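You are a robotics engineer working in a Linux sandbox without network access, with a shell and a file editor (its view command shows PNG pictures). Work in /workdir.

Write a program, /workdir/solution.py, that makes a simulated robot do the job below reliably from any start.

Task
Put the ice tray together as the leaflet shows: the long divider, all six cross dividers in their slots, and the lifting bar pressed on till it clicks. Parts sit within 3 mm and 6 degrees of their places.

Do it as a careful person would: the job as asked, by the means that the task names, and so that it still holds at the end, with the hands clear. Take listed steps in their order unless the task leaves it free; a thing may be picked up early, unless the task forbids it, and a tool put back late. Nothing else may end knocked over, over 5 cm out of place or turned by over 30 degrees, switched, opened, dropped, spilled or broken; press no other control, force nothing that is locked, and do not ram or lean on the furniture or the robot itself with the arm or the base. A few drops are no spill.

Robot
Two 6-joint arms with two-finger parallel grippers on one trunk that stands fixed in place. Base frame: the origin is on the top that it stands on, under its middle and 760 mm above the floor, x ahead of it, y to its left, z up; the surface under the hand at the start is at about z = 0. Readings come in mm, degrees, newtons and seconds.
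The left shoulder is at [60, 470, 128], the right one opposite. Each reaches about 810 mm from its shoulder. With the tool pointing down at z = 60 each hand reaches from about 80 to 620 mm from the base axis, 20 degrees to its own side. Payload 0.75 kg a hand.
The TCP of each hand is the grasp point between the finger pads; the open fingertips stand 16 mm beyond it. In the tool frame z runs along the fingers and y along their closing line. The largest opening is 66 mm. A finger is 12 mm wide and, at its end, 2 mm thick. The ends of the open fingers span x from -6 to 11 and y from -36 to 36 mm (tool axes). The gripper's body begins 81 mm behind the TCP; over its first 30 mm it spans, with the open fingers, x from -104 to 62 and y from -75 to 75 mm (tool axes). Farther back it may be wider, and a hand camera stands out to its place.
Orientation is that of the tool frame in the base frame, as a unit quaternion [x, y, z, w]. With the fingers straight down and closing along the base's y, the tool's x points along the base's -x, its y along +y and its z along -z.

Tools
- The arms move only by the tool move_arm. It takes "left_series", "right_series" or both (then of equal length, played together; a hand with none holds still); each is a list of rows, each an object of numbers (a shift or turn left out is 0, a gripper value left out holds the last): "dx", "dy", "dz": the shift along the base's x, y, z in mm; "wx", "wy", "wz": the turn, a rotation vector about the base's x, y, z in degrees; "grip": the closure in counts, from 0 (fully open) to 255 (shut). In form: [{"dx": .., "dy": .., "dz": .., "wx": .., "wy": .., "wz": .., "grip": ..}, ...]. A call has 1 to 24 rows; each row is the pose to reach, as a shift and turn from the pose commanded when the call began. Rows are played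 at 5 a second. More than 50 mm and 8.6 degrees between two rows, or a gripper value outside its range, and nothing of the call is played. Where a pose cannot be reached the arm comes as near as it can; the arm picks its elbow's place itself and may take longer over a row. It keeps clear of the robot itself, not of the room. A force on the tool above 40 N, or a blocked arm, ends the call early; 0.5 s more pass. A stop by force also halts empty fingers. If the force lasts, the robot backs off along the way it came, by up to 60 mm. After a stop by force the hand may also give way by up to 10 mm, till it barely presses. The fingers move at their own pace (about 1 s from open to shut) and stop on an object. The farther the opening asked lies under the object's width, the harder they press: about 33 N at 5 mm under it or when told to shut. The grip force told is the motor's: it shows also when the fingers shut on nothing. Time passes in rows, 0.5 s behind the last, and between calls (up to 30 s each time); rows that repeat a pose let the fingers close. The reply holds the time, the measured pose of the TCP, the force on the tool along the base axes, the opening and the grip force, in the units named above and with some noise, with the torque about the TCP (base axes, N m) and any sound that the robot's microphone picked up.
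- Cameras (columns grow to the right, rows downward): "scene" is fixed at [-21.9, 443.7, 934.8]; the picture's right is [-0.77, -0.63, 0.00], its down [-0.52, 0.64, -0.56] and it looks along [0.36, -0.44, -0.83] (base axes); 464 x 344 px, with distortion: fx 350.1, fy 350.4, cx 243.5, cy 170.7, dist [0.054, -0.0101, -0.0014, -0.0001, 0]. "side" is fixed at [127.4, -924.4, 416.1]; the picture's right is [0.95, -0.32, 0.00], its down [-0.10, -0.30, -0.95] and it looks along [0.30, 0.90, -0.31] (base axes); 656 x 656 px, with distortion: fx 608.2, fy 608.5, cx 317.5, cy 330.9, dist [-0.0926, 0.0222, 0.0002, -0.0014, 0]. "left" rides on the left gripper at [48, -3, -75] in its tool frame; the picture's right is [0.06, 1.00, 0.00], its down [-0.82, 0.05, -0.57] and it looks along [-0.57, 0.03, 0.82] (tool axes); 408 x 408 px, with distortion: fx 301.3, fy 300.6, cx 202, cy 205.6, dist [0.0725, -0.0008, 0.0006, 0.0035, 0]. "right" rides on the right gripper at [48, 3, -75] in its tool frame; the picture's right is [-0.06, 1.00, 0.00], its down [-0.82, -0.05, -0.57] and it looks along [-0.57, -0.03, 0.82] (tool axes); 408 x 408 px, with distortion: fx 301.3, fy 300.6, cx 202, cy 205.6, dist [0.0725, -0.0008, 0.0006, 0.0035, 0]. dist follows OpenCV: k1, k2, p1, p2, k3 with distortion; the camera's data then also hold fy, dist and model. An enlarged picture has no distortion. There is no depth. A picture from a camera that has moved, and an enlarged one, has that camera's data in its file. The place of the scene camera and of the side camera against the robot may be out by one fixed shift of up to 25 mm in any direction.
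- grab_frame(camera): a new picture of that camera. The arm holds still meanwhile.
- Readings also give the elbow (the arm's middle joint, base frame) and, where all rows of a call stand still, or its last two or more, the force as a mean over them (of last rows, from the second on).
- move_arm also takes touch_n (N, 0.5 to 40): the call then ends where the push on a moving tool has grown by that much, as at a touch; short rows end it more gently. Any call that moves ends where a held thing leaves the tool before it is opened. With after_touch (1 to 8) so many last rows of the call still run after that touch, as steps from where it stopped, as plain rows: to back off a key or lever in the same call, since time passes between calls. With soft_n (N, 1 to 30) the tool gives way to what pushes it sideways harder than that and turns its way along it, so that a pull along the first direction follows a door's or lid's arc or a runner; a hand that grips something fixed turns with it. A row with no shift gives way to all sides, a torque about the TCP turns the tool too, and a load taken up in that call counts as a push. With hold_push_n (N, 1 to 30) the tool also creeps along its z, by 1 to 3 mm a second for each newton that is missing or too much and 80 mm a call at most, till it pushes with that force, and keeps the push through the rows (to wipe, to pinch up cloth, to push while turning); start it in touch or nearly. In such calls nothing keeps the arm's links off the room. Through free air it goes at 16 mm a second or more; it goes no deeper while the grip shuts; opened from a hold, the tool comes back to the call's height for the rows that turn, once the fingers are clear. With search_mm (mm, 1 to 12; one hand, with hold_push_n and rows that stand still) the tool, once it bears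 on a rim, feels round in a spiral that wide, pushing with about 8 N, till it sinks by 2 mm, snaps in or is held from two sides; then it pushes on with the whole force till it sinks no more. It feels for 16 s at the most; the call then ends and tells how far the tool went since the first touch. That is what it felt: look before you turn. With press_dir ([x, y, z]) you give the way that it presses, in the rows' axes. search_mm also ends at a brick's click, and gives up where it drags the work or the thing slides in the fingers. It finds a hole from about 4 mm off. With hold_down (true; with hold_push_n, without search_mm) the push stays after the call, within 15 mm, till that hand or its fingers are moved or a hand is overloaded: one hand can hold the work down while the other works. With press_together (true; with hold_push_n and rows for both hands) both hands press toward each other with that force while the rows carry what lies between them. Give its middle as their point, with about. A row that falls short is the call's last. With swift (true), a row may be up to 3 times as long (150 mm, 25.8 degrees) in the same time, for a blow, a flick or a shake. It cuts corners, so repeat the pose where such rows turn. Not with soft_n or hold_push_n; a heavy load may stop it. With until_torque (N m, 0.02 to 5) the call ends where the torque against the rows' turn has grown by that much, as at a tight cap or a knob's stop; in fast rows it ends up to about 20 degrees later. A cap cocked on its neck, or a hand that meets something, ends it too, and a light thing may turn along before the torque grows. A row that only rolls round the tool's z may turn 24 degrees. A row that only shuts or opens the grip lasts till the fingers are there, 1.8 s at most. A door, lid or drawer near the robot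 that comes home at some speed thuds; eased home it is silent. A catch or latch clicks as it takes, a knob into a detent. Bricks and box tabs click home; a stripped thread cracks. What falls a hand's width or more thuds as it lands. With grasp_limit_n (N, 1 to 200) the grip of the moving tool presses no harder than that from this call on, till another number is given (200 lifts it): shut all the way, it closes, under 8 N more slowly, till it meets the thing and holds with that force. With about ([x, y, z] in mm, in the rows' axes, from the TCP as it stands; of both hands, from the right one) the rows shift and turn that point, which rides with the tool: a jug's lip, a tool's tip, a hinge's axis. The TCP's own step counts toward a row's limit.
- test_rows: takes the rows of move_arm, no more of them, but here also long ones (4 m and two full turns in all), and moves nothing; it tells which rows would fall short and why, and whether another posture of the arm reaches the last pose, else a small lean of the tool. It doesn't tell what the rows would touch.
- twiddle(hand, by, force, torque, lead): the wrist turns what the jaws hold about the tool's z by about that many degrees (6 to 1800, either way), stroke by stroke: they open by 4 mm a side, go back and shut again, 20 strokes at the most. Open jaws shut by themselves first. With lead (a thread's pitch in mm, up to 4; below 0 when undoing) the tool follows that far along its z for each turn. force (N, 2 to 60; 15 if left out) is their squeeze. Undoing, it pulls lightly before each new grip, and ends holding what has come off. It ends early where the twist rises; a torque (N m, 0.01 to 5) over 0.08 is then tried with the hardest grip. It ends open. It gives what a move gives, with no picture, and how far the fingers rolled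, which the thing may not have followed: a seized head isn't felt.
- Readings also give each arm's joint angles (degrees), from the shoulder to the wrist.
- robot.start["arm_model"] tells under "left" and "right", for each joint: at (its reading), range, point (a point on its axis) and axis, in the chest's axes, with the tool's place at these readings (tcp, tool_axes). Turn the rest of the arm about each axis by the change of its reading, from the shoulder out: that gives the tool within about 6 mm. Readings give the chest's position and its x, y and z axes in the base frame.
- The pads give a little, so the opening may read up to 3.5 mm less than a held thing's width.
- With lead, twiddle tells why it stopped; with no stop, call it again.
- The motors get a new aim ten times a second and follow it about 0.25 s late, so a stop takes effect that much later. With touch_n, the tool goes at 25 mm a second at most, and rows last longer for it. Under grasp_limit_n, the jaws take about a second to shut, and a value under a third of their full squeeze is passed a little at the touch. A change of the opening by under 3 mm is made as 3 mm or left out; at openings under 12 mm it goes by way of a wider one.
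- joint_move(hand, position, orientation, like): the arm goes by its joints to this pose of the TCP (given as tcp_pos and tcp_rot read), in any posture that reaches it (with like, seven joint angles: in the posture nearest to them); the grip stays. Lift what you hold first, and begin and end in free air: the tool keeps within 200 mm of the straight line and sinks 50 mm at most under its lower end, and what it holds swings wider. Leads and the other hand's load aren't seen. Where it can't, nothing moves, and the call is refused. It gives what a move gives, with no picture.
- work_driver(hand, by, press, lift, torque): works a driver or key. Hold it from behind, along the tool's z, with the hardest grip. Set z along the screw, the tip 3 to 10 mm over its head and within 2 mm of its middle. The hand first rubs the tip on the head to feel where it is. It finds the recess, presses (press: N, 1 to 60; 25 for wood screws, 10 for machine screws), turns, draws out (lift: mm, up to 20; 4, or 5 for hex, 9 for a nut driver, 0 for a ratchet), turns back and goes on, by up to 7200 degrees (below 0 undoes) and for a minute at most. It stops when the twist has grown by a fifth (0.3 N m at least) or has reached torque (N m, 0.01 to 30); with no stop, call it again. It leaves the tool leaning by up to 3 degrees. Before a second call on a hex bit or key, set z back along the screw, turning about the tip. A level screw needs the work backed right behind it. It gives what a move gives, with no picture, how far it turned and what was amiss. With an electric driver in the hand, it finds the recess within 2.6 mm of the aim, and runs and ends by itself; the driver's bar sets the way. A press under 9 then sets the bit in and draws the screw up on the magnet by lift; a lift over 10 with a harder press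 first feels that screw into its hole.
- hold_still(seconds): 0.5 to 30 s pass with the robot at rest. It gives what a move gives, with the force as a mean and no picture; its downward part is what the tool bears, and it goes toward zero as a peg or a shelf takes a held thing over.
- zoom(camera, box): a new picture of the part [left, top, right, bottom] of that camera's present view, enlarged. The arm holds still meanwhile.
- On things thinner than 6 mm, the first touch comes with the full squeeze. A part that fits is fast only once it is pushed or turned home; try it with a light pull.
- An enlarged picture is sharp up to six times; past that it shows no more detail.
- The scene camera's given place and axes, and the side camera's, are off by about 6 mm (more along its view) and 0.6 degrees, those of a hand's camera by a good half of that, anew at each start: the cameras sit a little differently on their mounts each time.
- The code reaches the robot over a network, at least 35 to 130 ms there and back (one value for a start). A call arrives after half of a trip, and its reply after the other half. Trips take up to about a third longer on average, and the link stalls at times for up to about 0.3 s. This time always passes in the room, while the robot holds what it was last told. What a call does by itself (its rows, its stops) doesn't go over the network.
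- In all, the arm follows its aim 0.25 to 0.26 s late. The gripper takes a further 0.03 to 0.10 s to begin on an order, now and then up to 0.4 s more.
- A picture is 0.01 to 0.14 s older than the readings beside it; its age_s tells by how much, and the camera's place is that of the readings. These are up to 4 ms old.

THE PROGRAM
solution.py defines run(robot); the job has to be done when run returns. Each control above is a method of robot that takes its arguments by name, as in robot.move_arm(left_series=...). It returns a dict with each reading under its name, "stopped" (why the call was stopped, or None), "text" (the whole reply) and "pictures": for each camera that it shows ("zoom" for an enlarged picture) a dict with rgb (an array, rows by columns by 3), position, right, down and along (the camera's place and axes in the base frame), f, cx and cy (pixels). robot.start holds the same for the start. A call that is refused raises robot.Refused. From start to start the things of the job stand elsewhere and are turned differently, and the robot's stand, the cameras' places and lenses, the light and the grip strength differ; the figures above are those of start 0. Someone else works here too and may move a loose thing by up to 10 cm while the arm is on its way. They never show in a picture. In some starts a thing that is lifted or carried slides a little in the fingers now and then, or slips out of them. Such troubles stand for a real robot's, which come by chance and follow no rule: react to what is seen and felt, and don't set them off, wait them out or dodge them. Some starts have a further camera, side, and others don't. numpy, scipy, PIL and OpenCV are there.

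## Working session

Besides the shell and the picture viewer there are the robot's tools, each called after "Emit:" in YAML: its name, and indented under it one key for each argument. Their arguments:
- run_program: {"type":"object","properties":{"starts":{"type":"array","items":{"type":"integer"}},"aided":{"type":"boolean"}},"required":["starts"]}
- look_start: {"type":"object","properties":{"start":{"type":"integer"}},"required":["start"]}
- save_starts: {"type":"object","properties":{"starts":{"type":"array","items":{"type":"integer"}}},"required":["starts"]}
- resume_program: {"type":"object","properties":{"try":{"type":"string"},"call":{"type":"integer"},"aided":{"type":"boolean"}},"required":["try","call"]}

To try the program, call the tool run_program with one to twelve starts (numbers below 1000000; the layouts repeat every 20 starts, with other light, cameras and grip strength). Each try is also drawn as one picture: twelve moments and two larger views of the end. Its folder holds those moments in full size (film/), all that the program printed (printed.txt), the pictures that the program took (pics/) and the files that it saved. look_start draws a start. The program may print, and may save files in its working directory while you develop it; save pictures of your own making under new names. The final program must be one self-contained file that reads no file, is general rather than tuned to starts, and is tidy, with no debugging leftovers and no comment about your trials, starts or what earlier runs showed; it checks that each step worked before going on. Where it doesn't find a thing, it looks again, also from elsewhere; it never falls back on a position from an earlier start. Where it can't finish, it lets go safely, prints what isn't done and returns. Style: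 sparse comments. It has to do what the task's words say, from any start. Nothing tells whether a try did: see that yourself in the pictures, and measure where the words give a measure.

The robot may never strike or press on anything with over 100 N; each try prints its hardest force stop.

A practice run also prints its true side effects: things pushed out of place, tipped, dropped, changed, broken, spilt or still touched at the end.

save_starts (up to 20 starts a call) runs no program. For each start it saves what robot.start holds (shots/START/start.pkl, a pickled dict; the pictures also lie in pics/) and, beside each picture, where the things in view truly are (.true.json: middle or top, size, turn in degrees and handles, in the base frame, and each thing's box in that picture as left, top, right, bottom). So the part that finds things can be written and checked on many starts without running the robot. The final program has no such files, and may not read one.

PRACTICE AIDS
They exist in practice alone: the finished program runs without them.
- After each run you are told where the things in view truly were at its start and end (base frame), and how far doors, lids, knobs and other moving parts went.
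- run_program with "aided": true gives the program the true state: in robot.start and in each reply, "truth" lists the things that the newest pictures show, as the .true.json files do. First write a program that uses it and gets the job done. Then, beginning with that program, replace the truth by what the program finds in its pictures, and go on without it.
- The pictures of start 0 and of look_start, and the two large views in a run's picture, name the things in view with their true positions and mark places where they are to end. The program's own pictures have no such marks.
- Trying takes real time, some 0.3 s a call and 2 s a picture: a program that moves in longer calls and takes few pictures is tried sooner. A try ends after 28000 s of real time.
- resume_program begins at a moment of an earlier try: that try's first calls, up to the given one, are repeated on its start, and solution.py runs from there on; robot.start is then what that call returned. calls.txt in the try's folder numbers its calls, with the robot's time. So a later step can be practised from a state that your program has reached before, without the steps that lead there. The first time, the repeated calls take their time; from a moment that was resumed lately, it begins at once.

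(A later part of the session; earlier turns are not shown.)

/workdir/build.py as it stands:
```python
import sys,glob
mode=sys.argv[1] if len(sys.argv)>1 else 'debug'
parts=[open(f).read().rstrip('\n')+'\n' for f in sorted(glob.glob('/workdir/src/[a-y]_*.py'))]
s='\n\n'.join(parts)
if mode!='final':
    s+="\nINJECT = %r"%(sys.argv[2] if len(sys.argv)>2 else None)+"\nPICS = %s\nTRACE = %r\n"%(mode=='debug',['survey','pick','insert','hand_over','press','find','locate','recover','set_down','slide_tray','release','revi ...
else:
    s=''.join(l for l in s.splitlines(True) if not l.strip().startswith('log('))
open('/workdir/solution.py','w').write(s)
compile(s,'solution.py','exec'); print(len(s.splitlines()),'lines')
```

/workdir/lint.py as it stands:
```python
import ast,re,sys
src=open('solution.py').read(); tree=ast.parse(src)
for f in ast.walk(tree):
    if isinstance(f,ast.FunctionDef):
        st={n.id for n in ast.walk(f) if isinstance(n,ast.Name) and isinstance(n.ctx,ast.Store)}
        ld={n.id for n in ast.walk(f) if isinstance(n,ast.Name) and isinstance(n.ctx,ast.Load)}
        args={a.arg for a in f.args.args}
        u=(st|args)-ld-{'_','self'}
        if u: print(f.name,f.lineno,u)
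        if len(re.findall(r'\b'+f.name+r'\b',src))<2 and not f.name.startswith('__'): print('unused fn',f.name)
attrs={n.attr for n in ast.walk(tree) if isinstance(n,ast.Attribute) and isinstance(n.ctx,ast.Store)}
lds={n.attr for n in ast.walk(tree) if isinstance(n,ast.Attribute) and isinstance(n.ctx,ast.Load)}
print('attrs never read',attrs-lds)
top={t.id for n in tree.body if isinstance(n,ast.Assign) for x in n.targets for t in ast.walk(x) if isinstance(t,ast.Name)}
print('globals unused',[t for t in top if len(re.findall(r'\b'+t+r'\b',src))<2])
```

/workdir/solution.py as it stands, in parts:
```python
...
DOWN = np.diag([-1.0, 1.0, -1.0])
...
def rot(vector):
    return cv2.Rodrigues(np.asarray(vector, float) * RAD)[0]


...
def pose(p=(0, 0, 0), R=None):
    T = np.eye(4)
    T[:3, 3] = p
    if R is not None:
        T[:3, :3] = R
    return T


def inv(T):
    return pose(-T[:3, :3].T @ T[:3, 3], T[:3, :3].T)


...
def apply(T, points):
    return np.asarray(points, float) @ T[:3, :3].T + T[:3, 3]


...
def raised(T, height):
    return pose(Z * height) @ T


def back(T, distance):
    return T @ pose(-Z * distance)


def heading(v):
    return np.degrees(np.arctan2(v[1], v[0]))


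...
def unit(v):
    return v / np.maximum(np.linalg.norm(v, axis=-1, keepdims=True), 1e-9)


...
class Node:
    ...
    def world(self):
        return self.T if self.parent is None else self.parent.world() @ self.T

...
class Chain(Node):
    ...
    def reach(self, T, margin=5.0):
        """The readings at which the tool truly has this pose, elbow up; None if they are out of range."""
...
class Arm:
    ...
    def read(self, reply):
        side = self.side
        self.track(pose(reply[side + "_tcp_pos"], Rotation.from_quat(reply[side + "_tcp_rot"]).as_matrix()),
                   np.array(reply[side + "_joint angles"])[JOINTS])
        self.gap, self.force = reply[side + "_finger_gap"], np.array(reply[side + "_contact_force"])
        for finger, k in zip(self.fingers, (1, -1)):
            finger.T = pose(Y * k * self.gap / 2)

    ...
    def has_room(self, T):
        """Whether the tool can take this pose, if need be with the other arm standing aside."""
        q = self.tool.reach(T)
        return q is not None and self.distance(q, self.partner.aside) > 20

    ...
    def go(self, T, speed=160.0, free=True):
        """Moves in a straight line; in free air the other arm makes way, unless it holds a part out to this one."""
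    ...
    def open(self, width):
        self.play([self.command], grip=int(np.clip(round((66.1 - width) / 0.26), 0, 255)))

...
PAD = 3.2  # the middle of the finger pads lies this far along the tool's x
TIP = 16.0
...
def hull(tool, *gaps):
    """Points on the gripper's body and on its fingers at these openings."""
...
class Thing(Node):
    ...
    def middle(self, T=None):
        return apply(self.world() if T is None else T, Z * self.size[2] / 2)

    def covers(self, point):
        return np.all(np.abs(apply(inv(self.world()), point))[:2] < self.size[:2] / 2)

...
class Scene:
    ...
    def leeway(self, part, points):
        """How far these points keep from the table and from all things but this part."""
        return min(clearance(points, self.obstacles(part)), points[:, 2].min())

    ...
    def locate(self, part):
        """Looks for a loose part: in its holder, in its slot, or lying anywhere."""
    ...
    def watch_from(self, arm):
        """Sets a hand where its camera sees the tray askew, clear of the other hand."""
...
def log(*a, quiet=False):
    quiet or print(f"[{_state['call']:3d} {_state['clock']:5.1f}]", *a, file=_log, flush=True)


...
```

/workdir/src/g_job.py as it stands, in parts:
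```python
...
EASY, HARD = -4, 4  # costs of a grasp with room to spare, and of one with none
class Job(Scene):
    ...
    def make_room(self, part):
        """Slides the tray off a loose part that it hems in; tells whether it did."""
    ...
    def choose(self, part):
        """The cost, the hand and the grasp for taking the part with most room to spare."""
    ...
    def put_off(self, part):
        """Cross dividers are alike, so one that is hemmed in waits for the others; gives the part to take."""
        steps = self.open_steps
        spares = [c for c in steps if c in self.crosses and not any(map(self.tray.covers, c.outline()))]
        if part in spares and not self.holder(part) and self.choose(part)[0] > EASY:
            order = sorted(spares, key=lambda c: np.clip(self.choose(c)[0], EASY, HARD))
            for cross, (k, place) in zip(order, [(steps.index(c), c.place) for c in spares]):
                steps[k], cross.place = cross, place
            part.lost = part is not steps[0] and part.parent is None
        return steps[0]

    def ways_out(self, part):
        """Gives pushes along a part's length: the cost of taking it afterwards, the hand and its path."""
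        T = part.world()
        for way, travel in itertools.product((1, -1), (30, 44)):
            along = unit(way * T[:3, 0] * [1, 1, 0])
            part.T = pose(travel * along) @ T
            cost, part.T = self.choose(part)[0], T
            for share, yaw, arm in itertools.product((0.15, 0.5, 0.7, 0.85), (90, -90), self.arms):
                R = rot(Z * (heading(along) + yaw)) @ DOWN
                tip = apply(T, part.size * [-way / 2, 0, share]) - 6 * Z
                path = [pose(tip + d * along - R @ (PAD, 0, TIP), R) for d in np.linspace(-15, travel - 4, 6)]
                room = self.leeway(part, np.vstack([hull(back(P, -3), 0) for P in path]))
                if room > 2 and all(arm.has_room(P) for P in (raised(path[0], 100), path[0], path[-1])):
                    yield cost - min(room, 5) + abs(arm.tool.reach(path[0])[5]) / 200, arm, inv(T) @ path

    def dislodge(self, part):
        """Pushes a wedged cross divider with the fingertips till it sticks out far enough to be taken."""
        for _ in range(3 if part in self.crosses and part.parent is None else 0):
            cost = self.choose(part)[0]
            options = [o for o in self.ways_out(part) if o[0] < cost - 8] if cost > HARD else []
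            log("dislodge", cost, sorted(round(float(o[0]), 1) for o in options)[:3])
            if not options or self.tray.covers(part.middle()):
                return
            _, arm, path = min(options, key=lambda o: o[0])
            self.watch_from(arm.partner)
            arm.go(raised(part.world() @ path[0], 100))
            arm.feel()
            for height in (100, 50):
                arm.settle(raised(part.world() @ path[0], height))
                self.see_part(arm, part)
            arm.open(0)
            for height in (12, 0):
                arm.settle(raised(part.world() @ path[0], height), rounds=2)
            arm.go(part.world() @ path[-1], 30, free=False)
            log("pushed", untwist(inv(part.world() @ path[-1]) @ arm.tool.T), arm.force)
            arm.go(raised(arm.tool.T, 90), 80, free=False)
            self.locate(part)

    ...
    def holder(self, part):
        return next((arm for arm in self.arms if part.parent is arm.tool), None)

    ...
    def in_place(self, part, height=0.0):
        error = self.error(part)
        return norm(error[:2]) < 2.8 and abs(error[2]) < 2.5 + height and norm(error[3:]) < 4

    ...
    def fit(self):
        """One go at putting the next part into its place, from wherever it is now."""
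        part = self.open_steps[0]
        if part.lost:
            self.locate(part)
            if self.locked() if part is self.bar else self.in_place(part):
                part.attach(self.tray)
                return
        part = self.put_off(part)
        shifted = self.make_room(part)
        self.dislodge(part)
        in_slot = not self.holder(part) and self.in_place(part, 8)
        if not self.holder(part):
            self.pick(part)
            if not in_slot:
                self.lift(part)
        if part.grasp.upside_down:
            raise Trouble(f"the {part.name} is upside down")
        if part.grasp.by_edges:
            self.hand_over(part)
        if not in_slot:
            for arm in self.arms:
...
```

Emit:
run_program:
  starts: [208,215,200,206]

```text
start 208: the program ran to its end; ended at 1013 s after 598 calls; force stops 0; side effects: none; picture: runs/052_start208/film.png
truly, at the start (base frame, mm): ice tray middle [338.0, -49.0, 18.0], turned 149.0 degrees; long divider middle [330.0, -324.0, 31.0], turned -93.0 degrees; cross divider middle [302.0, 345.0, 34.0], turned 2.0 degrees; cross divider middle [303.0, 307.0, 34.0], turned 2.0 degrees; cross divider middle [305.0, 269.0, 34.0], turned 2.0 degrees; cross divider middle [307.0, 231.0, 34.0], turned 2.0 degrees; cross divider middle [308.0, 193.0, 34.0], turned 2.0 degrees; cross divider middle [310.0, 155.0, 34.0], turned 2.0 degrees; lifting bar middle [270.0, -320.0, 34.0], turned -93.0 degrees; divider rack middle [306.0, 250.0, 11.0], turned -88.0 degrees; coffee mill crank middle [650.0, -14.0, 237.0], turned to 0.0 degrees (shut 0.0, open 360.0); drying board middle [300.0, -322.0, 11.0], turned -93.0 degrees; nutcracker middle [527.0, 412.0,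 29.0], turned -90.0 degrees; nutcracker lever middle [667.0, 412.0, 200.0], turned to 100.0 degrees (shut 0.0, open 100.0); ice tray leaflet middle [639.0, -283.0, 133.0], turned -96.0 degrees; crisper box middle [475.0, 556.0, 86.0], turned -90.0 degrees
truly, at the end (base frame, mm): ice tray middle [357.0, -52.0, 18.0], turned 151.0 degrees; long divider middle [357.0, -51.0, 25.0], turned -29.0 degrees; cross divider middle [372.0, -60.0, 28.0], turned 61.0 degrees; cross divider middle [431.0, -92.0, 28.0], turned 61.0 degrees; cross divider middle [402.0, -76.0, 28.0], turned -119.0 degrees; cross divider middle [342.0, -43.0, 28.0], turned -119.0 degrees; cross divider middle [312.0, -27.0, 28.0], turned 61.0 degrees; cross divider middle [282.0, -10.0, 28.0], turned -119.0 degrees; lifting bar middle [357.0, -51.0, 50.0], turned 151.0 degrees; divider rack middle [307.0, 246.0, 11.0], turned -88.0 degrees; drying board middle [298.0, -322.0, 11.0], turned -93.0 degrees; ice tray leaflet middle [639.0, -283.0, 133.0], turned -96.0 degrees; coffee mill crank middle [650.0, -14.0, 237.0], turned to 0.0 degrees (shut 0.0, open 360.0); folded white t-shirt middle [271.0, -370.0, -174.0], turned -89.0 degrees; nutcracker middle [527.0, 412.0, 29.0], turned -90.0 degrees
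truly, parts that move: coffee mill crank turns from 0 (shut) to 360 (open) degrees: 0 at the start, 0 to 0 on the way, 0 at the end; nutcracker lever turns from 0 (shut) to 100 (open) degrees: 100 at the start, 100 to 100 on the way, 100 at the end
Trying again: wedged on purpose.
Trying again: wedged on purpose.
Trying again: the left hand met something.
The ice tray is assembled.

start 215: the program ran to its end; ended at 1283 s after 714 calls; force stops 0; side effects: none; picture: runs/052_start215/film.png
truly, at the start (base frame, mm): ice tray middle [333.0, -2.0, 18.0], turned -25.0 degrees; long divider middle [335.0, -315.0, 31.0], turned -91.0 degrees; cross divider middle [306.0, 339.0, 34.0], turned 3.0 degrees; cross divider middle [309.0, 302.0, 34.0], turned 3.0 degrees; cross divider middle [311.0, 264.0, 34.0], turned 3.0 degrees; cross divider middle [313.0, 226.0, 34.0], turned 3.0 degrees; cross divider middle [315.0, 188.0, 34.0], turned 3.0 degrees; cross divider middle [317.0, 150.0, 34.0], turned 3.0 degrees; lifting bar middle [275.0, -314.0, 34.0], turned -91.0 degrees; divider rack middle [312.0, 245.0, 11.0], turned -87.0 degrees; coffee mill crank middle [650.0, -14.0, 237.0], turned to 0.0 degrees (shut 0.0, open 360.0); drying board middle [305.0, -314.0, 11.0], turned -91.0 degrees; nutcracker lever middle [667.0, 412.0, 200.0], turned to 100.0 degrees (shut 0.0, open 100.0); crisper box middle [475.0, 556.0, 86.0], turned -90.0 degrees; ice tray leaflet middle [621.0, -333.0, 133.0], turned -79.0 degrees; nutcracker middle [527.0, 412.0, 29.0], turned -90.0 degrees
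truly, at the end (base frame, mm): ice tray middle [343.0, -1.0, 18.0], turned -24.0 degrees; long divider middle [343.0, -1.0, 25.0], turned -24.0 degrees; cross divider middle [296.0, 20.0, 28.0], turned 66.0 degrees; cross divider middle [265.0, 34.0, 28.0], turned -114.0 degrees; cross divider middle [327.0, 6.0, 28.0], turned 66.0 degrees; cross divider middle [359.0, -8.0, 28.0], turned -114.0 degrees; cross divider middle [389.0, -22.0, 28.0], turned 66.0 degrees; cross divider middle [420.0, -36.0, 28.0], turned -114.0 degrees; lifting bar middle [343.0, -1.0, 50.0], turned -24.0 degrees; divider rack middle [335.0, 235.0, 11.0], turned -89.0 degrees; drying board middle [303.0, -314.0, 11.0], turned -91.0 degrees; ice tray leaflet middle [621.0, -333.0, 133.0], turned -79.0 degrees; coffee mill crank middle [650.0, -14.0, 237.0], turned to 0.0 degrees (shut 0.0, open 360.0); nutcracker middle [527.0, 412.0, 29.0], turned -90.0 degrees; crisper box middle [475.0, 556.0, 86.0], turned -90.0 degrees; nutcracker lever middle [667.0, 412.0, 200.0], turned to 100.0 degrees (shut 0.0, open 100.0)
truly, parts that move: coffee mill crank turns from 0 (shut) to 360 (open) degrees: 0 at the start, 0 to 0 on the way, 0 at the end; nutcracker lever turns from 0 (shut) to 100 (open) degrees: 100 at the start, 100 to 100 on the way, 100 at the end
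Trying again: wedged on purpose.
Trying again: wedged on purpose.
Trying again: wedged on purpose.
The ice tray is assembled.

start 200: the program ran to its end; ended at 1344 s after 750 calls; force stops 0; side effects: none; picture: runs/052_start200/film.png
truly, at the start (base frame, mm): ice tray middle [314.0, 22.0, 18.0], turned -86.0 degrees; long divider middle [334.0, -292.0, 31.0], turned -92.0 degrees; cross divider middle [308.0, 405.0, 34.0], turned 0.0 degrees; cross divider middle [308.0, 367.0, 34.0], turned 0.0 degrees; cross divider middle [308.0, 329.0, 34.0], turned 0.0 degrees; cross divider middle [308.0, 291.0, 34.0], turned 0.0 degrees; cross divider middle [308.0, 253.0, 34.0], turned 0.0 degrees; cross divider middle [308.0, 215.0, 34.0], turned 0.0 degrees; lifting bar middle [274.0, -290.0, 34.0], turned -92.0 degrees; divider rack middle [308.0, 310.0, 11.0], turned -90.0 degrees; coffee mill crank middle [650.0, 36.0, 237.0], turned to 0.0 degrees (shut 0.0, open 360.0); drying board middle [304.0, -291.0, 11.0], turned -92.0 degrees; nutcracker lever middle [667.0, 462.0, 200.0], turned to 100.0 degrees (shut 0.0, open 100.0); nutcracker middle [527.0, 462.0, 29.0], turned -90.0 degrees; crisper box middle [475.0, 606.0, 86.0], turned -90.0 degrees
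truly, at the end (base frame, mm): ice tray middle [308.0, 19.0, 18.0], turned -86.0 degrees; long divider middle [308.0, 18.0, 25.0], turned -86.0 degrees; cross divider middle [307.0, 36.0, 28.0], turned 4.0 degrees; cross divider middle [304.0, 70.0, 28.0], turned 4.0 degrees; cross divider middle [310.0, 2.0, 28.0], turned 4.0 degrees; cross divider middle [312.0, -32.0, 28.0], turned 4.0 degrees; cross divider middle [302.0, 103.0, 28.0], turned 4.0 degrees; cross divider middle [315.0, -66.0, 28.0], turned -176.0 degrees; lifting bar middle [308.0, 18.0, 50.0], turned -86.0 degrees; drying board middle [305.0, -291.0, 11.0], turned -92.0 degrees; divider rack middle [361.0, 310.0, 11.0], turned -85.0 degrees
truly, parts that move: coffee mill crank turns from 0 (shut) to 360 (open) degrees: 0 at the start, 0 to 0 on the way, 0 at the end; nutcracker lever turns from 0 (shut) to 100 (open) degrees: 100 at the start, 100 to 100 on the way, 100 at the end
Trying again: the tray is not where it was.
Trying again: wedged on purpose.
Trying again: the left arm cannot reach its next pose.
Trying again: wedged on purpose.
Trying again: the rack came up with the cross divider 2.
The ice tray is assembled.

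start 206: the program ran to its end; ended at 1041 s after 575 calls; force stops 0; side effects: none; picture: runs/052_start206/film.png
truly, at the start (base frame, mm): ice tray middle [342.0, 77.0, 18.0], turned 161.0 degrees; long divider middle [338.0, -260.0, 31.0], turned -90.0 degrees; cross divider middle [308.0, 405.0, 34.0], turned 0.0 degrees; cross divider middle [308.0, 367.0, 34.0], turned 0.0 degrees; cross divider middle [308.0, 329.0, 34.0], turned 0.0 degrees; cross divider middle [308.0, 291.0, 34.0], turned 0.0 degrees; cross divider middle [308.0, 253.0, 34.0], turned 0.0 degrees; cross divider middle [308.0, 215.0, 34.0], turned 0.0 degrees; lifting bar middle [278.0, -260.0, 34.0], turned -90.0 degrees; divider rack middle [308.0, 310.0, 11.0], turned -90.0 degrees; drying board middle [308.0, -260.0, 11.0], turned -90.0 degrees; crisper box middle [475.0, 606.0, 86.0], turned -90.0 degrees; nutcracker lever middle [667.0, 462.0, 200.0], turned to 100.0 degrees (shut 0.0, open 100.0); nutcracker middle [527.0, 462.0, 29.0], turned -90.0 degrees; ice tray leaflet middle [656.0, -203.0, 133.0], turned -87.0 degrees; coffee mill crank middle [650.0, 36.0, 237.0], turned to 0.0 degrees (shut 0.0, open 360.0)
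truly, at the end (base frame, mm): ice tray middle [254.0, 42.0, 18.0], turned 162.0 degrees; long divider middle [254.0, 42.0, 25.0], turned -18.0 degrees; cross divider middle [310.0, 380.0, 23.0], turned 0.0 degrees; cross divider middle [270.0, 36.0, 28.0], turned 73.0 degrees; cross divider middle [302.0, 26.0, 28.0], turned 72.0 degrees; cross divider middle [311.0, 297.0, 34.0], turned 0.0 degrees; cross divider middle [309.0, 275.0, 34.0], turned 0.0 degrees; cross divider middle [335.0, 16.0, 28.0], turned -108.0 degrees; lifting bar middle [278.0, -260.0, 34.0], turned -90.0 degrees; divider rack middle [310.0, 314.0, 11.0], turned -90.0 degrees; drying board middle [308.0, -260.0, 11.0], turned -90.0 degrees
truly, parts that move: nutcracker lever turns from 0 (shut) to 100 (open) degrees: 100 at the start, 100 to 100 on the way, 100 at the end; coffee mill crank turns from 0 (shut) to 360 (open) degrees: 0 at the start, 0 to 0 on the way, 0 at the end
Trying again: wedged on purpose.
Trying again: the left arm cannot reach its next pose.
Trying again: wedged on purpose.
Trying again: the left hand did not get the grip it meant.
Trying again: the left hand did not get the grip it meant.
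Trying again: the left hand did not get the grip it meant.
Trying again: the left hand did not get the grip it meant.
Trying again: the left hand did not get the grip it meant.
Trying again: the left hand did not get the grip it meant.
Trying again: the left hand did not get the grip it meant.
Trying again: the left hand did not get the grip it meant.
Could not assemble the tray: the left hand did not get the grip it meant.
Not done: cross divider 4, cross divider 1, cross divider 5, lifting bar.
```

```bash
cd /workdir; grep -v '^\[.*\] m[0-9]' runs/052_start206/log.txt | grep -v "distance\|withdraw\|recover\|find rack\|\] error\|sink [642] " | awk '/INJECT wedge/{n++} n>=1' | uniq | head -100 | cut -c1-175
```

```text
[156 238.2] INJECT wedge cross divider 5 4 14
[161 248.2] TROUBLE wedged on purpose
[171 264.2] > locate cross divider 5
[179 280.4] inspect [0.11, 0.21, 0.29] (array([298.2, 249.7,  26.8]), array([ 0.3,  0.2, 10. ]))
[185 299.8] inspect [-0.25, 0.5, 0.84, 0.6, 0.84, 0.61, 0.84, 0.84, 0.61] (array([301.3, 251.1,  21.6]), array([0. , 8.7, 5. ]))
[185 299.8] grasp cross divider 5 (8.1, 'left', 5, False, array([ 36.2, -14.5,  23.9])) (8.3, 'left', 5, False, array([-29.8, -14.5,  23.9]))
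[185 299.8] grasp cross divider 4 (6.1, 'left', 0, False, array([-16. ,   0. ,  41.7])) (6.7, 'left', 0, False, array([16. , -0. , 41.7]))
[185 299.8] grasp cross divider 3 (-8.5, 'left', 0, False, array([16. , -0. , 41.7])) (-7.2, 'left', 0, False, array([-16. ,   0. ,  41.7]))
[185 299.8] grasp cross divider 2 (-7.4, 'left', 0, False, array([16. , -0. , 41.7])) (-6.1, 'left', 0, False, array([-16. ,   0. ,  41.7]))
[185 299.8] grasp cross divider 1 (-6.6, 'left', 0, False, array([16. , -0. , 41.7])) (-5.4, 'left', 0, False, array([-16. ,   0. ,  41.7]))
[185 299.8] > pick cross divider 3
[185 299.8] grasp cross divider 3 (-8.5, 'left', 0, False, array([16. , -0. , 41.7])) (-7.2, 'left', 0, False, array([-16. ,   0. ,  41.7]))
[195 323.7] at grasp [ 1.   0.6 -1.2 -0.1 -0.1  0.3]
[197 325.7] gap 2.0 3.0
[200 328.4] in hand [-0.  -0.  -0.2 -0.1  0.   0.2]
[200 328.4] > insert cross divider 3
[227 368.0] > release cross divider 3
[232 374.1] seated (True, array([ 0.1, -0.1,  2.3,  0.1, -0.1, -0.1]))
[232 374.1] grasp cross divider 2 (-7.3, 'left', 0, False, array([16. , -0. , 41.7])) (-6.0, 'left', 0, False, array([-16. ,   0. ,  41.7]))
[232 374.1] > pick cross divider 2
[232 374.1] grasp cross divider 2 (-7.3, 'left', 0, False, array([16. , -0. , 41.7])) (-6.0, 'left', 0, False, array([-16. ,   0. ,  41.7]))
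[242 390.1] at grasp [ 0.   0.4 -0.3 -0.1 -0.   0.2]
[244 392.1] gap 2.0 3.0
[247 394.8] in hand [ 1.7 -0.1  1.  -0.3 -0.   0.1]
[247 394.8] INJECT wedge cross divider 2 4 14
[247 394.8] TROUBLE the left arm cannot reach its next pose
[248 394.8] > insert cross divider 2
[275 438.2] > release cross divider 2
[280 446.3] seated (True, array([ 0.1, -0.2,  2.4,  0.2,  0. ,  0.2]))
[280 446.3] grasp cross divider 1 (-6.5, 'left', 0, False, array([16. , -0. , 41.7])) (-5.2, 'left', 0, False, array([-16. ,   0. ,  41.7]))
[280 446.3] > pick cross divider 1
[280 446.3] grasp cross divider 1 (-6.5, 'left', 0, False, array([16. , -0. , 41.7])) (-5.2, 'left', 0, False, array([-16. ,   0. ,  41.7]))
[291 463.8] at grasp [-0.9 -0.1 -0.  -0.6  0.2  0.3]
[293 465.7] gap 2.0 3.0
[296 468.5] in hand [ 1.9 -0.1  0.2 -0.2  0.3  0.1]
[296 468.5] INJECT wedge cross divider 1 -12 -25
[302 480.0] TROUBLE wedged on purpose
[309 493.5] > locate cross divider 1
[316 504.1] inspect [0.25, 0.18, 0.31, 0.31, 0.26, 0.3, 0.31] (array([300.7, 403.8,  34.5]), array([-1.6, -1.6,  9.7]))
[320 519.5] inspect [0.37, 0.87, 0.37, 0.77, 0.65, 0.65, 0.87, 0.87, 0.64] (array([305.3, 398.8,  11.4]), array([-0.1, -8.7,  5. ]))
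[320 519.5] grasp cross divider 1 (19.4, 'left', 5, False, array([36.2, 14.5, 23.9])) (20.5, 'left', 5, False, array([29.8, 14.5, 23.9]))
[320 519.5] grasp cross divider 5 (11.1, 'left', 5, False, array([ 36.2, -14.5,  23.9])) (11.4, 'left', 5, False, array([ 29.8, -14.5,  23.9]))
[320 519.5] grasp cross divider 4 (3.6, 'left', 0, False, array([16. , -0. , 41.7])) (4.8, 'left', 0, False, array([-16. ,   0. ,  41.7]))
[320 519.5] > pick cross divider 4
[320 519.5] grasp cross divider 4 (3.6, 'left', 0, False, array([16. , -0. , 41.7])) (4.8, 'left', 0, False, array([-16. ,   0. ,  41.7]))
[332 550.5] at grasp [ 1.5  2.2 -5.9 -1.   1.  -0.1]
[333 556.0] FORCE left [-1.2  1.6 17.4] [322.7 290.7  58.2]
[334 557.2] FORCE left [-0.7  1.1 17.4] [322.7 290.7  58.2]
[334 557.2] gap 12.1 3.0
[334 557.2] TROUBLE the left hand did not get the grip it meant
[342 572.5] > locate cross divider 4
[350 586.1] inspect [0.88, 0.75, 0.75, 0.76, 0.88, 0.88, 0.76] (array([304.9, 291.9,  10.2]), array([0. , 1.3, 9.9]))
[350 586.1] grasp cross divider 4 (7.4, 'left', 0, False, array([-16. ,   0. ,  41.7])) (7.7, 'left', 0, False, array([16. , -0. , 41.7]))
[350 586.1] grasp cross divider 1 (19.5, 'left', 5, False, array([36.2, 14.5, 23.9])) (20.6, 'left', 5, False, array([29.8, 14.5, 23.9]))
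[350 586.1] grasp cross divider 5 (12.5, 'left', 5, False, array([ 36.2, -14.5,  23.9])) (12.7, 'left', 5, False, array([-29.8, -14.5,  23.9]))
[350 586.1] grasp cross divider 4 (7.4, 'left', 0, False, array([-16. ,   0. ,  41.7])) (7.7, 'left', 0, False, array([16. , -0. , 41.7]))
[350 586.1] grasp cross divider 4 (5.6, 'left', 0, False, array([-16. ,   0. ,  41.7])) (6.8, 'left', 0, False, array([16. , -0. , 41.7]))
[350 586.1] grasp cross divider 4 (-7.3, 'left', 0, False, array([16. , -0. , 41.7])) (-6.8, 'left', 3, False, array([22.4,  0. , 41.7]))
[350 586.1] grasp cross divider 4 (8.2, 'left', 0, False, array([-16. ,   0. ,  41.7])) (9.8, 'left', 0, False, array([16. , -0. , 41.7]))
[350 586.1] grasp cross divider 4 (-6.2, 'left', 0, False, array([-16. ,   0. ,  41.7])) (-2.4, 'left', 3, False, array([-22.4,   0. ,  41.7]))
[350 586.1] dislodge 7.401856993832012 []
[350 586.1] > pick cross divider 4
[350 586.1] grasp cross divider 4 (7.4, 'left', 0, False, array([-16. ,   0. ,  41.7])) (7.7, 'left', 0, False, array([16. , -0. , 41.7]))
[360 608.5] at grasp [-1.  -4.8 -4.7 -5.1 -0.6 -0.1]
[361 614.1] FORCE left [ 0.   0.5 17.1] [291.2 290.1  57.7]
[362 615.1] FORCE left [-0.5  0.7 17. ] [291.2 290.1  57.7]
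[362 615.1] gap 12.9 3.0
[362 615.1] TROUBLE the left hand did not get the grip it meant
[370 629.0] > locate cross divider 4
[378 642.1] inspect [0.89, 0.71, 0.65, 0.77, 0.9, 0.89, 0.77] (array([305. , 291.6,  10.1]), array([0. , 1.4, 9.9]))
[378 642.1] grasp cross divider 4 (7.9, 'left', 0, False, array([16. , -0. , 41.7])) (8.3, 'left', 3, False, array([22.4,  0. , 41.7]))
[378 642.1] grasp cross divider 1 (20.2, 'left', 5, False, array([36.2, 14.5, 23.9])) (21.2, 'left', 5, False, array([29.8, 14.5, 23.9]))
[378 642.1] grasp cross divider 5 (12.1, 'left', 5, False, array([-29.8, -14.5,  23.9])) (12.4, 'left', 5, False, array([-36.2, -14.5,  23.9]))
[378 642.1] grasp cross divider 4 (7.9, 'left', 0, False, array([16. , -0. , 41.7])) (8.3, 'left', 3, False, array([22.4,  0. , 41.7]))
[378 642.1] grasp cross divider 4 (7.0, 'left', 0, False, array([16. , -0. , 41.7])) (7.3, 'left', 3, False, array([22.4,  0. , 41.7]))
[378 642.1] grasp cross divider 4 (-7.3, 'left', 0, False, array([16. , -0. , 41.7])) (-6.8, 'left', 3, False, array([22.4,  0. , 41.7]))
[378 642.1] grasp cross divider 4 (9.9, 'left', 0, False, array([16. , -0. , 41.7])) (10.0, 'left', 3, False, array([22.4,  0. , 41.7]))
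[378 642.1] grasp cross divider 4 (-4.2, 'left', 0, False, array([-16. ,   0. ,  41.7])) (-2.5, 'left', 3, False, array([-22.4,   0. ,  41.7]))
[378 642.1] dislodge 7.867750511499132 []
[378 642.1] > pick cross divider 4
[378 642.1] grasp cross divider 4 (7.9, 'left', 0, False, array([16. , -0. , 41.7])) (8.3, 'left', 3, False, array([22.4,  0. , 41.7]))
[388 662.0] at grasp [ 1.3  4.9 -4.9  6.5  0.7  0.3]
[390 668.6] FORCE left [-1.8 -0.4 17.2] [323.9 291.3  58.3]
[390 668.6] gap 12.1 3.0
[390 668.6] TROUBLE the left hand did not get the grip it meant
[398 683.8] > locate cross divider 4
[406 696.8] inspect [0.87, 0.76, 0.66, 0.75, 0.87, 0.87, 0.75] (array([305.1, 292.1,  10.2]), array([0. , 1.3, 9.9]))
[406 696.8] grasp cross divider 4 (7.5, 'left', 3, False, array([22.4,  0. , 41.7])) (9.2, 'left', 0, False, array([16. , -0. , 41.7]))
[406 696.8] grasp cross divider 1 (18.4, 'left', 5, False, array([36.2, 14.5, 23.9])) (19.5, 'left', 5, False, array([29.8, 14.5, 23.9]))
[406 696.8] grasp cross divider 5 (11.5, 'left', 5, False, array([ 36.2, -14.5,  23.9])) (11.8, 'left', 5, False, array([ 29.8, -14.5,  23.9]))
[406 696.8] grasp cross divider 4 (7.5, 'left', 3, False, array([22.4,  0. , 41.7])) (9.2, 'left', 0, False, array([16. , -0. , 41.7]))
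[406 696.8] grasp cross divider 4 (7.1, 'left', 0, False, array([-16. ,   0. ,  41.7])) (7.3, 'left', 3, False, array([22.4,  0. , 41.7]))
[406 696.8] grasp cross divider 4 (-6.8, 'left', 3, False, array([22.4,  0. , 41.7])) (-5.3, 'left', 0, False, array([16. , -0. , 41.7]))
[406 696.8] grasp cross divider 4 (9.4, 'left', 3, False, array([22.4,  0. , 41.7])) (10.5, 'left', 0, False, array([-16. ,   0. ,  41.7]))
[406 696.8] grasp cross divider 4 (-4.2, 'left', 0, False, array([-16. ,   0. ,  41.7])) (-2.5, 'left', 3, False, array([-22.4,   0. ,  41.7]))
[406 696.8] dislodge 7.548296753144859 []
[406 696.8] > pick cross divider 4
[406 696.8] grasp cross divider 4 (7.5, 'left', 3, False, array([22.4,  0. , 41.7])) (9.2, 'left', 0, False, array([16. , -0. , 41.7]))
[417 719.0] at grasp [-0.9 -4.4 -4.7 -6.3 -1.1 -0. ]
[419 725.6] gap 12.9 3.0
```

```bash
cd /workdir && for s in 200 215 208; do echo == $s; grep -v '^\[.*\] m[0-9]' runs/052_start$s/log.txt | grep "INJECT\|dislodge\|pushed\|TROUBLE\|inspect\|sink -\|sink 0\|gap .* 47.7\|> pick\|FORCE" | awk '/INJECT wedge/{n++} n>=1' | sed 's/inspect \[.*\] (/inspect (/; s/array//g' | cut -c1-130; done
```

```text
== 200
[179 288.2] INJECT wedge cross divider 2 -14 -25
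[184 298.0] TROUBLE wedged on purpose
[198 324.9] inspect (([298.2, 244.5,  24.8]), ([-0.2, -0.6, 10. ]))
[203 343.1] inspect (([308.5, 244.4,  11.5]), ([ 0.1, -8.7,  5. ]))
[203 343.1] > pick cross divider 3
[242 403.1] > pick cross divider 4
[258 424.9] INJECT wedge cross divider 4 -26 20
[258 424.9] TROUBLE the left arm cannot reach its next pose
[290 464.9] > pick cross divider 5
[305 485.6] INJECT wedge cross divider 5 -14 -25
[310 495.7] TROUBLE wedged on purpose
[324 518.2] inspect (([307.4, 367.8, -28.6]), ([-0.1, -2.2,  9.8]))
[328 528.3] inspect (([304.6, 358.4,  11.6]), ([ 0.1, -8.7,  5. ]))
[328 528.3] > pick cross divider 6
[376 605.1] inspect (([304.7, 367.5, -28.8]), ([ 0.2, -2. ,  9.8]))
[380 614.9] inspect (([304.4, 358.8,  11.9]), ([ 0.1, -8.7,  5. ]))
[380 614.9] dislodge 17.993969362487285 [-7.6, -7.2, 2.2]
[389 641.5] pushed [-0.1 -0.9  0.  -0.2 -0.2 -0.2] [-2.7  1.5 -0.5]
[397 657.1] inspect (([304.6, 367.5,  21.7]), ([ 0. , -0.3, 10. ]))
[401 666.8] inspect (([339.2, 357.4,  11.5]), ([-0.1, -8.7,  5. ]))
[401 666.8] dislodge 10.564568523218448 [-7.7, -7.7, -7.3]
[411 692.6] pushed [0.2 1.  0.1 0.  0.  0.2] [-1.9  0.9 -0.7]
[419 708.6] inspect (([312.3, 365.1,  22.9]), ([-0.1, -0.2, 10. ]))
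[423 718.3] inspect (([388.6, 352.8,  16.1]), ([ -0.5, -10. ,  -0.1]))
[423 718.3] dislodge -4.031209650616614 []
[423 718.3] > pick cross divider 5
[438 743.0] sink 0 [-0.7  0.5 -0.5] [ 0.4 -0.2  1.5]
[439 744.0] sink -1.5 [0.7 1.  2. ] [0.4 0.4 1. ]
[440 744.9] sink -3 [0.5 0.7 3.3] [-2.7  1.1  3.3]
[442 747.6] gap 46.9 47.7
[493 828.0] inspect (([307.6, 239.2,  70. ]), ([  0.2,   0.7, -10. ]))
[499 852.0] inspect (([326.2, 241.7,  11.1]), ([-0.5, -8.6,  5. ]))
[499 852.0] dislodge 16.277627060235112 [-7.1, -6.7, -2.1]
[511 887.3] pushed [-2.2 -0.6 -0.3 -0.  -0.1  0.2] [-3.3  3.   0.8]
[519 908.1] inspect (([343.4, 237.8,  66.5]), ([ -0. ,   0.4, -10. ]))
[524 926.1] inspect (([367. , 242.1,  11.2]), ([ 0.4, -8.7,  4.9]))
[524 926.1] dislodge 11.333105486831531 [-6.4, -6.4, -5.9]
[537 958.0] pushed [-1.6 -1.8 -0.5  0.3 -0.3 -0.1] [-3.3  2.3  1.2]
[545 978.0] inspect (([362.2, 245.9,  38.2]), ([ 1.5, -1.5,  9.8]))
[549 992.9] inspect (([401.3, 241.5,  10.3]), ([ 0.7, -8.7,  4.9]))
[549 992.9] dislodge -3.5153741125961 []
[549 992.9] > pick cross divider 2
[563 1021.4] sink 0 [-0.   0.4  0.5] [-0.1 -0.3  0.7]
[564 1022.4] sink -1.5 [0.5 2.  3.1] [-3.2  2.  -0.2]
[565 1023.4] sink -3 [-0.5  1.1  3.6] [1.5 0.  0.1]
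[567 1025.9] gap 46.9 47.7
[573 1037.3] TROUBLE the rack came up with the cross divider 2
[585 1061.6] inspect (([372.3, 246.8,  31.6]), ([ 0.8, -1. ,  9.9]))
[590 1075.9] inspect (([409.2, 246.8,  12.3]), ([ 1.3, -9. ,  4.3]))
[590 1075.9] dislodge -1.642271591011602 []
[590 1075.9] > pick cross divider 2
[605 1107.1] sink 0 [-0.2  0.1 -0.4] [1.7 0.1 2. ]
[606 1108.5] sink -1.5 [ 0.2 -0.8  0.4] [-3.4  1.1  1.2]
[607 1109.5] sink -3 [0.2 1.4 2.7] [-2.5  1.3  1.4]
[609 1112.0] gap 47.1 47.7
[664 1207.1] inspect (([ 276.2, -290.3,   14.6]), ([-0., -0., 10.]))
[664 1207.1] > pick lifting bar
[710 1281.3] FORCE right [-2.8 -1.8 17.7] [260.   23.   68.8]
[711 1282.3] FORCE right [-3.1 -3.3 20.7] [260.3  23.3  68.7]
[712 1283.3] FORCE right [-2.  -4.3 23.3] [260.7  23.9  68.5]
[713 1284.2] FORCE right [-2.3 -3.8 25.9] [261.2  24.8  67.5]
== 215
[170 255.3] INJECT wedge cross divider 2 -5 -25
[175 266.2] TROUBLE wedged on purpose
[189 293.5] inspect (([300.5, 187.1,  22.3]), ([-0.2,  0.6, 10. ]))
[194 312.4] inspect (([321.3, 190.2,  23. ]), ([  0.7, -10. ,   0. ]))
[194 312.4] dislodge -4.75423115785611 []
[194 312.4] > pick cross divider 2
[208 341.6] sink 0 [0.5 0.6 1.6] [ 4.4 -4.  -0.6]
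[209 342.7] sink -1.5 [0.2 0.5 1.7] [-1.9  1.8  0.3]
[210 343.8] sink -3 [ 0.1 -0.   2.3] [-4.   4.1  2.8]
[212 346.4] gap 46.8 47.7
[261 412.2] > pick cross divider 3
[307 479.5] > pick cross divider 4
[324 506.2] INJECT wedge cross divider 4 -19 -25
[329 516.4] TROUBLE wedged on purpose
[343 542.9] inspect (([314.7, 254.1,  27.3]), ([ 0.2, -0.6, 10. ]))
[348 561.2] inspect (([315. , 254.3,  23.2]), ([  0.6, -10. ,   0. ]))
[348 561.2] dislodge -4.784438501077626 []
[348 561.2] > pick cross divider 4
[361 589.2] sink 0 [ 0.2  1.  -0.1] [-4.3  2.1  0.7]
[362 590.3] sink -1.5 [0.5 0.8 1.6] [-1.4  2.  -0.2]
[363 591.4] sink -3 [0.4 0.3 3.8] [-1.3  1.1  0.5]
[365 594.1] gap 46.8 47.7
[412 660.7] > pick cross divider 5
[430 688.1] INJECT wedge cross divider 5 -14 -25
[435 698.7] TROUBLE wedged on purpose
[450 727.0] inspect (([317.3, 287.1,  16.4]), ([ 1.3, -2.7,  9.5]))
[455 741.1] inspect (([313.8, 287.5,  10.9]), ([ 0.4, -8.6,  5.1]))
[455 741.1] > pick cross divider 6
[503 828.3] inspect (([323.6, 292.6,  31.7]), ([-0.2, -1.6,  9.9]))
[508 842.0] inspect (([313.5, 286.3,  10.9]), ([ 0.3, -8.5,  5.3]))
[508 842.0] dislodge 15.422067700574795 [-7.4, -6.9, 0.3]
[517 873.1] pushed [ 0.9 -2.6  0.2  0.3  0.1 -0.1] [-5.5  1.2 -0.2]
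[526 895.4] inspect (([349.9, 286.6,  13.1]), ([ 0.3, -0.4, 10. ]))
[531 913.1] inspect (([346.6, 285.5,  10.8]), ([ 0.3, -8.5,  5.2]))
[531 913.1] dislodge 14.171591107192809 [-7.9, -7.9, -7.5]
[541 942.6] pushed [ 0.4  1.3 -0.5  0.1  0.2 -0.2] [-3.3  1.7  0.5]
[550 964.8] inspect (([321.4, 293. ,  21.6]), ([ 0. ,  0.2, 10. ]))
[555 978.3] inspect (([392. , 284.6,  15.9]), ([  0.3, -10. ,  -0. ]))
[555 978.3] dislodge -3.981815493085154 []
[555 978.3] > pick cross divider 5
[570 1011.2] sink 0 [-0.2  1.4  2.1] [-2.8  1.1  0.2]
[571 1012.3] sink -1.5 [-0.7  0.2  2.1] [ 1.6 -0.6 -1.7]
[572 1013.3] sink -3 [-0.1  0.9  4.5] [ 2.7 -1.5  0.1]
[574 1016.2] gap 47.0 47.7
[638 1128.8] inspect (([ 276.3, -311.3,   14.3]), ([-0.4, -0. , 10. ]))
[638 1128.8] > pick lifting bar
[673 1202.2] FORCE right [-0.6 -0.5 20.4] [227.6  33.   64.1]
[674 1203.2] FORCE right [-1.1 -0.4 22.1] [227.6  32.9  64.1]
[675 1204.3] FORCE right [-1.5 -2.3 25.7] [227.3  32.2  63.4]
== 208
[150 232.8] INJECT wedge cross divider 5 -5 -25
[155 243.3] TROUBLE wedged on purpose
[170 268.5] inspect (([308.5, 195.8,  26.1]), ([ 0.1, -3.1,  9.5]))
[176 291.7] inspect (([305.2, 195.1,  23. ]), ([  0.5, -10. ,   0. ]))
[176 291.7] dislodge -4.728935347911659 []
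[176 291.7] > pick cross divider 5
[189 318.4] sink 0 [0.3 0.3 0.2] [ 0.8 -0.2  0.8]
[190 319.4] sink -1.5 [-0.3 -0.3  0.5] [ 0.3 -1.4  0.3]
[191 320.4] sink -3 [-0.2 -0.3  1.5] [ 0.  -1.4  5.4]
[193 322.9] gap 46.8 47.7
[236 378.9] > pick cross divider 4
[277 434.3] > pick cross divider 3
[292 455.2] INJECT wedge cross divider 3 4 14
[297 464.7] TROUBLE wedged on purpose
[312 488.5] inspect (([289.3, 280.1,  71.1]), ([ 0.4, -3.2, -9.5]))
[318 510.3] inspect (([300.9, 266. ,  21.4]), ([-0.4,  8.7,  5. ]))
[318 510.3] > pick cross divider 1
[334 536.6] INJECT wedge cross divider 1 -19 -25
[336 541.2] FORCE left [-6.   1.3 25.6] [317.9 298.6  71.2]
[336 541.2] TROUBLE the left hand met something
[371 595.1] inspect (([295.6, 264.4,  21.7]), ([-0.3,  3.4,  9.4]))
[377 615.5] inspect (([300.3, 264.2,  21.6]), ([-0.4,  8.7,  5. ]))
[377 615.5] dislodge 7.948692161601247 [-7.5, -7.1, -6.6]
[387 641.9] pushed [-0.1  0.7  0.9 -0.2  0.1  0. ] [ 4.6 -2.  -0.4]
[396 660.4] inspect (([266.6, 261.6,  26. ]), ([-0.6,  3.3,  9.4]))
[402 681.9] inspect (([271. , 262.6,  21.9]), ([-0.4,  8.7,  5. ]))
[402 681.9] dislodge -3.1721153301456346 []
[402 681.9] > pick cross divider 3
[416 708.5] sink 0 [ 0.1 -1.  -0.2] [ 1.1 -1.2  2.1]
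[417 709.5] sink -1.5 [-0.3 -0.7  2.3] [ 1.6 -2.   0.3]
[418 710.4] sink -3 [-0.3 -0.3  2.7] [ 0.4 -2.5  0.9]
[420 712.9] gap 46.8 47.7
[462 774.7] > pick cross divider 2
[521 875.0] inspect (([ 268.4, -316.8,   14.4]), ([-0.2, -0. , 10. ]))
[521 875.0] > pick lifting bar
[561 948.5] FORCE right [-1.  -1.5 17. ] [252.3   0.3  60.2]
[562 949.5] FORCE right [-0.6 -2.8 20. ] [252.4   1.1  60.1]
[563 950.5] FORCE right [ 0.9 -3.5 20.9] [252.9   2.2  58.8]
```

```bash
cd /workdir && python3 - <<'E'
p='src/g_job.py'; s=open(p).read()
old=s[s.index("    def ways_out(self, part):"):s.index("            self.watch_from(arm.partner)\n            arm.go(raised(part.world() @ path[0], 100))")]
new='''    def way_out(self, part):
        """The cost of getting a part; for a wedged cross divider also the hand and the path that push it free."""
        T, options = part.world(), [(self.choose(part)[0], None, None)]
        loose = part in self.crosses and part.parent is None and not self.tray.covers(part.middle())
        for way, travel in itertools.product((1, -1), (30, 44)) if loose and options[0][0] > HARD else ():
            along = unit(way * T[:3, 0] * [1, 1, 0])
            part.T = pose(travel * along) @ T
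            cost, part.T = self.choose(part)[0], T
            for share, yaw, arm in itertools.product((0.15, 0.5, 0.7, 0.85), (90, -90), self.arms):
                R = rot(Z * (heading(along) + yaw)) @ DOWN
                tip = apply(T, part.size * [-way / 2, 0, share]) - 6 * Z
                path = [pose(tip + d * along - R @ (PAD, 0, TIP), R) for d in np.linspace(-15, travel - 4, 6)]
                room = self.leeway(part, np.vstack([hull(back(P, -3), 0) for P in path]))
                if room > 2 and all(arm.has_room(P) for P in (raised(path[0], 100), path[0], path[-1])):
                    posture = abs(arm.tool.reach(path[0])[5]) / 200
                    options.append((cost + 8 - min(room, 5) + posture, arm, inv(T) @ path))
        log("way out", part.name, round(options[0][0], 1), sorted(round(float(o[0]), 1) for o in options[1:])[:3])
        return min(options, key=lambda o: o[0])

    def dislodge(self, part):
        """Pushes a wedged cross divider along its length till it sticks out far enough to be taken."""
        for _ in range(3):
            _, arm, path = self.way_out(part)
            if arm is None:
                return
'''
s=s.replace(old,new)
s=s.replace("key=lambda c: np.clip(self.choose(c)[0], EASY, HARD))","key=lambda c: max(self.way_out(c)[0], EASY))")
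s=s.replace('''        shifted = self.make_room(part)
        self.dislodge(part)
        in_slot = not self.holder(part) and self.in_place(part, 8)
        if not self.holder(part):
''','''        if part.lost:
            self.locate(part)
        shifted = self.make_room(part)
        in_slot = not self.holder(part) and self.in_place(part, 8)
        if not self.holder(part):
            self.dislodge(part)
''')
open(p,'w').write(s)
E
grep -n "def put_off" -A 58 src/g_job.py; grep -n "def fit" -A 36 src/g_job.py; python3 build.py final; awk 'length>125' solution.py; python3 lint.py; python3 build.py nopics wedge
```

```text
144:    def put_off(self, part):
145-        """Cross dividers are alike, so one that is hemmed in waits for the others; gives the part to take."""
146-        steps = self.open_steps
147-        spares = [c for c in steps if c in self.crosses and not any(map(self.tray.covers, c.outline()))]
148-        if part in spares and not self.holder(part) and self.choose(part)[0] > EASY:
149-            order = sorted(spares, key=lambda c: max(self.way_out(c)[0], EASY))
150-            for cross, (k, place) in zip(order, [(steps.index(c), c.place) for c in spares]):
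151-                steps[k], cross.place = cross, place
152-            part.lost = part is not steps[0] and part.parent is None
153-        return steps[0]
154-
155-    def way_out(self, part):
156-        """The cost of getting a part; for a wedged cross divider also the hand and the path that push it free."""
157-        T, options = part.world(), [(self.choose(part)[0], None, None)]
158-        loose = part in self.crosses and part.parent is None and not self.tray.covers(part.middle())
159-        for way, travel in itertools.product((1, -1), (30, 44)) if loose and options[0][0] > HARD else ():
160-            along = unit(way * T[:3, 0] * [1, 1, 0])
161-            part.T = pose(travel * along) @ T
162-            cost, part.T = self.choose(part)[0], T
163-            for share, yaw, arm in itertools.product((0.15, 0.5, 0.7, 0.85), (90, -90), self.arms):
164-                R = rot(Z * (heading(along) + yaw)) @ DOWN
165-                tip = apply(T, part.size * [-way / 2, 0, share]) - 6 * Z
166-                path = [pose(tip + d * along - R @ (PAD, 0, TIP), R) for d in np.linspace(-15, travel - 4, 6)]
167-                room = self.leeway(part, np.vstack([hull(back(P, -3), 0) for P in path]))
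168-                if room > 2 and all(arm.has_room(P) for P in (raised(path[0], 100), path[0], path[-1])):
169-                    posture = abs(arm.tool.reach(path[0])[5]) / 200
170-                    options.append((cost + 8 - min(room, 5) + posture, arm, inv(T) @ path))
171-        log("way out", part.name, round(options[0][0], 1), sorted(round(float(o[0]), 1) for o in options[1:])[:3])
172-        return min(options, key=lambda o: o[0])
173-
174-    def dislodge(self, part):
175-        """Pushes a wedged cross divider along its length till it sticks out far enough to be taken."""
176-        for _ in range(3):
177-            _, arm, path = self.way_out(part)
178-            if arm is None:
179-                return
180-            self.watch_from(arm.partner)
181-            arm.go(raised(part.world() @ path[0], 100))
182-            arm.feel()
183-            for height in (100, 50):
184-                arm.settle(raised(part.world() @ path[0], height))
185-                self.see_part(arm, part)
186-            arm.open(0)
187-            for height in (12, 0):
188-                arm.settle(raised(part.world() @ path[0], height), rounds=2)
189-            arm.go(part.world() @ path[-1], 30, free=False)
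190-            log("pushed", untwist(inv(part.world() @ path[-1]) @ arm.tool.T), arm.force)
191-            arm.go(raised(arm.tool.T, 90), 80, free=False)
192-            self.locate(part)
193-
194-    def reach_for(self, part, grasp):
195-        """The tool's pose for this grasp; a part that leans in a slot would jam, so it is taken upright."""
196-        T = part.world() @ grasp.T @ pose(Z * TIP)
197-        if part.world()[2, 2] > np.cos(10 * RAD):
198-            T[:3, :3] = rot(Z * heading(part.world()[:3, 0])) @ grasp.T[:3, :3]
199-        return back(T, TIP)
200-
201-    def see_part(self, arm, part):
202-        """Updates a part that is about to be taken from the hand's own picture."""
504:    def fit(self):
505-        """One go at putting the next part into its place, from wherever it is now."""
506-        part = self.open_steps[0]
507-        if part.lost:
508-            self.locate(part)
509-            if self.locked() if part is self.bar else self.in_place(part):
510-                part.attach(self.tray)
511-                return
512-        part = self.put_off(part)
513-        if part.lost:
514-            self.locate(part)
515-        shifted = self.make_room(part)
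516-        in_slot = not self.holder(part) and self.in_place(part, 8)
517-        if not self.holder(part):
518-            self.dislodge(part)
519-            self.pick(part)
520-            if not in_slot:
521-                self.lift(part)
522-        if part.grasp.upside_down:
523-            raise Trouble(f"the {part.name} is upside down")
524-        if part.grasp.by_edges:
525-            self.hand_over(part)
526-        if not in_slot:
527-            for arm in self.arms:
528-                arm.heard = ""
529-            self.insert(part)
530-        self.push_home(part)
531-        if part is self.bar:
532-            self.press(self.holder(part))
533-        self.release(part)
534-        if part is self.bar and not self.clicked():
535-            self.press_on_top()
536-        if shifted and part is not self.bar:
537-            self.bring_tray()
538-
539-    def persist(self, step, recover=None, tries=4):
540-        knocks = 0
1904 lines
attrs never read set()
globals unused []
2173 lines
```

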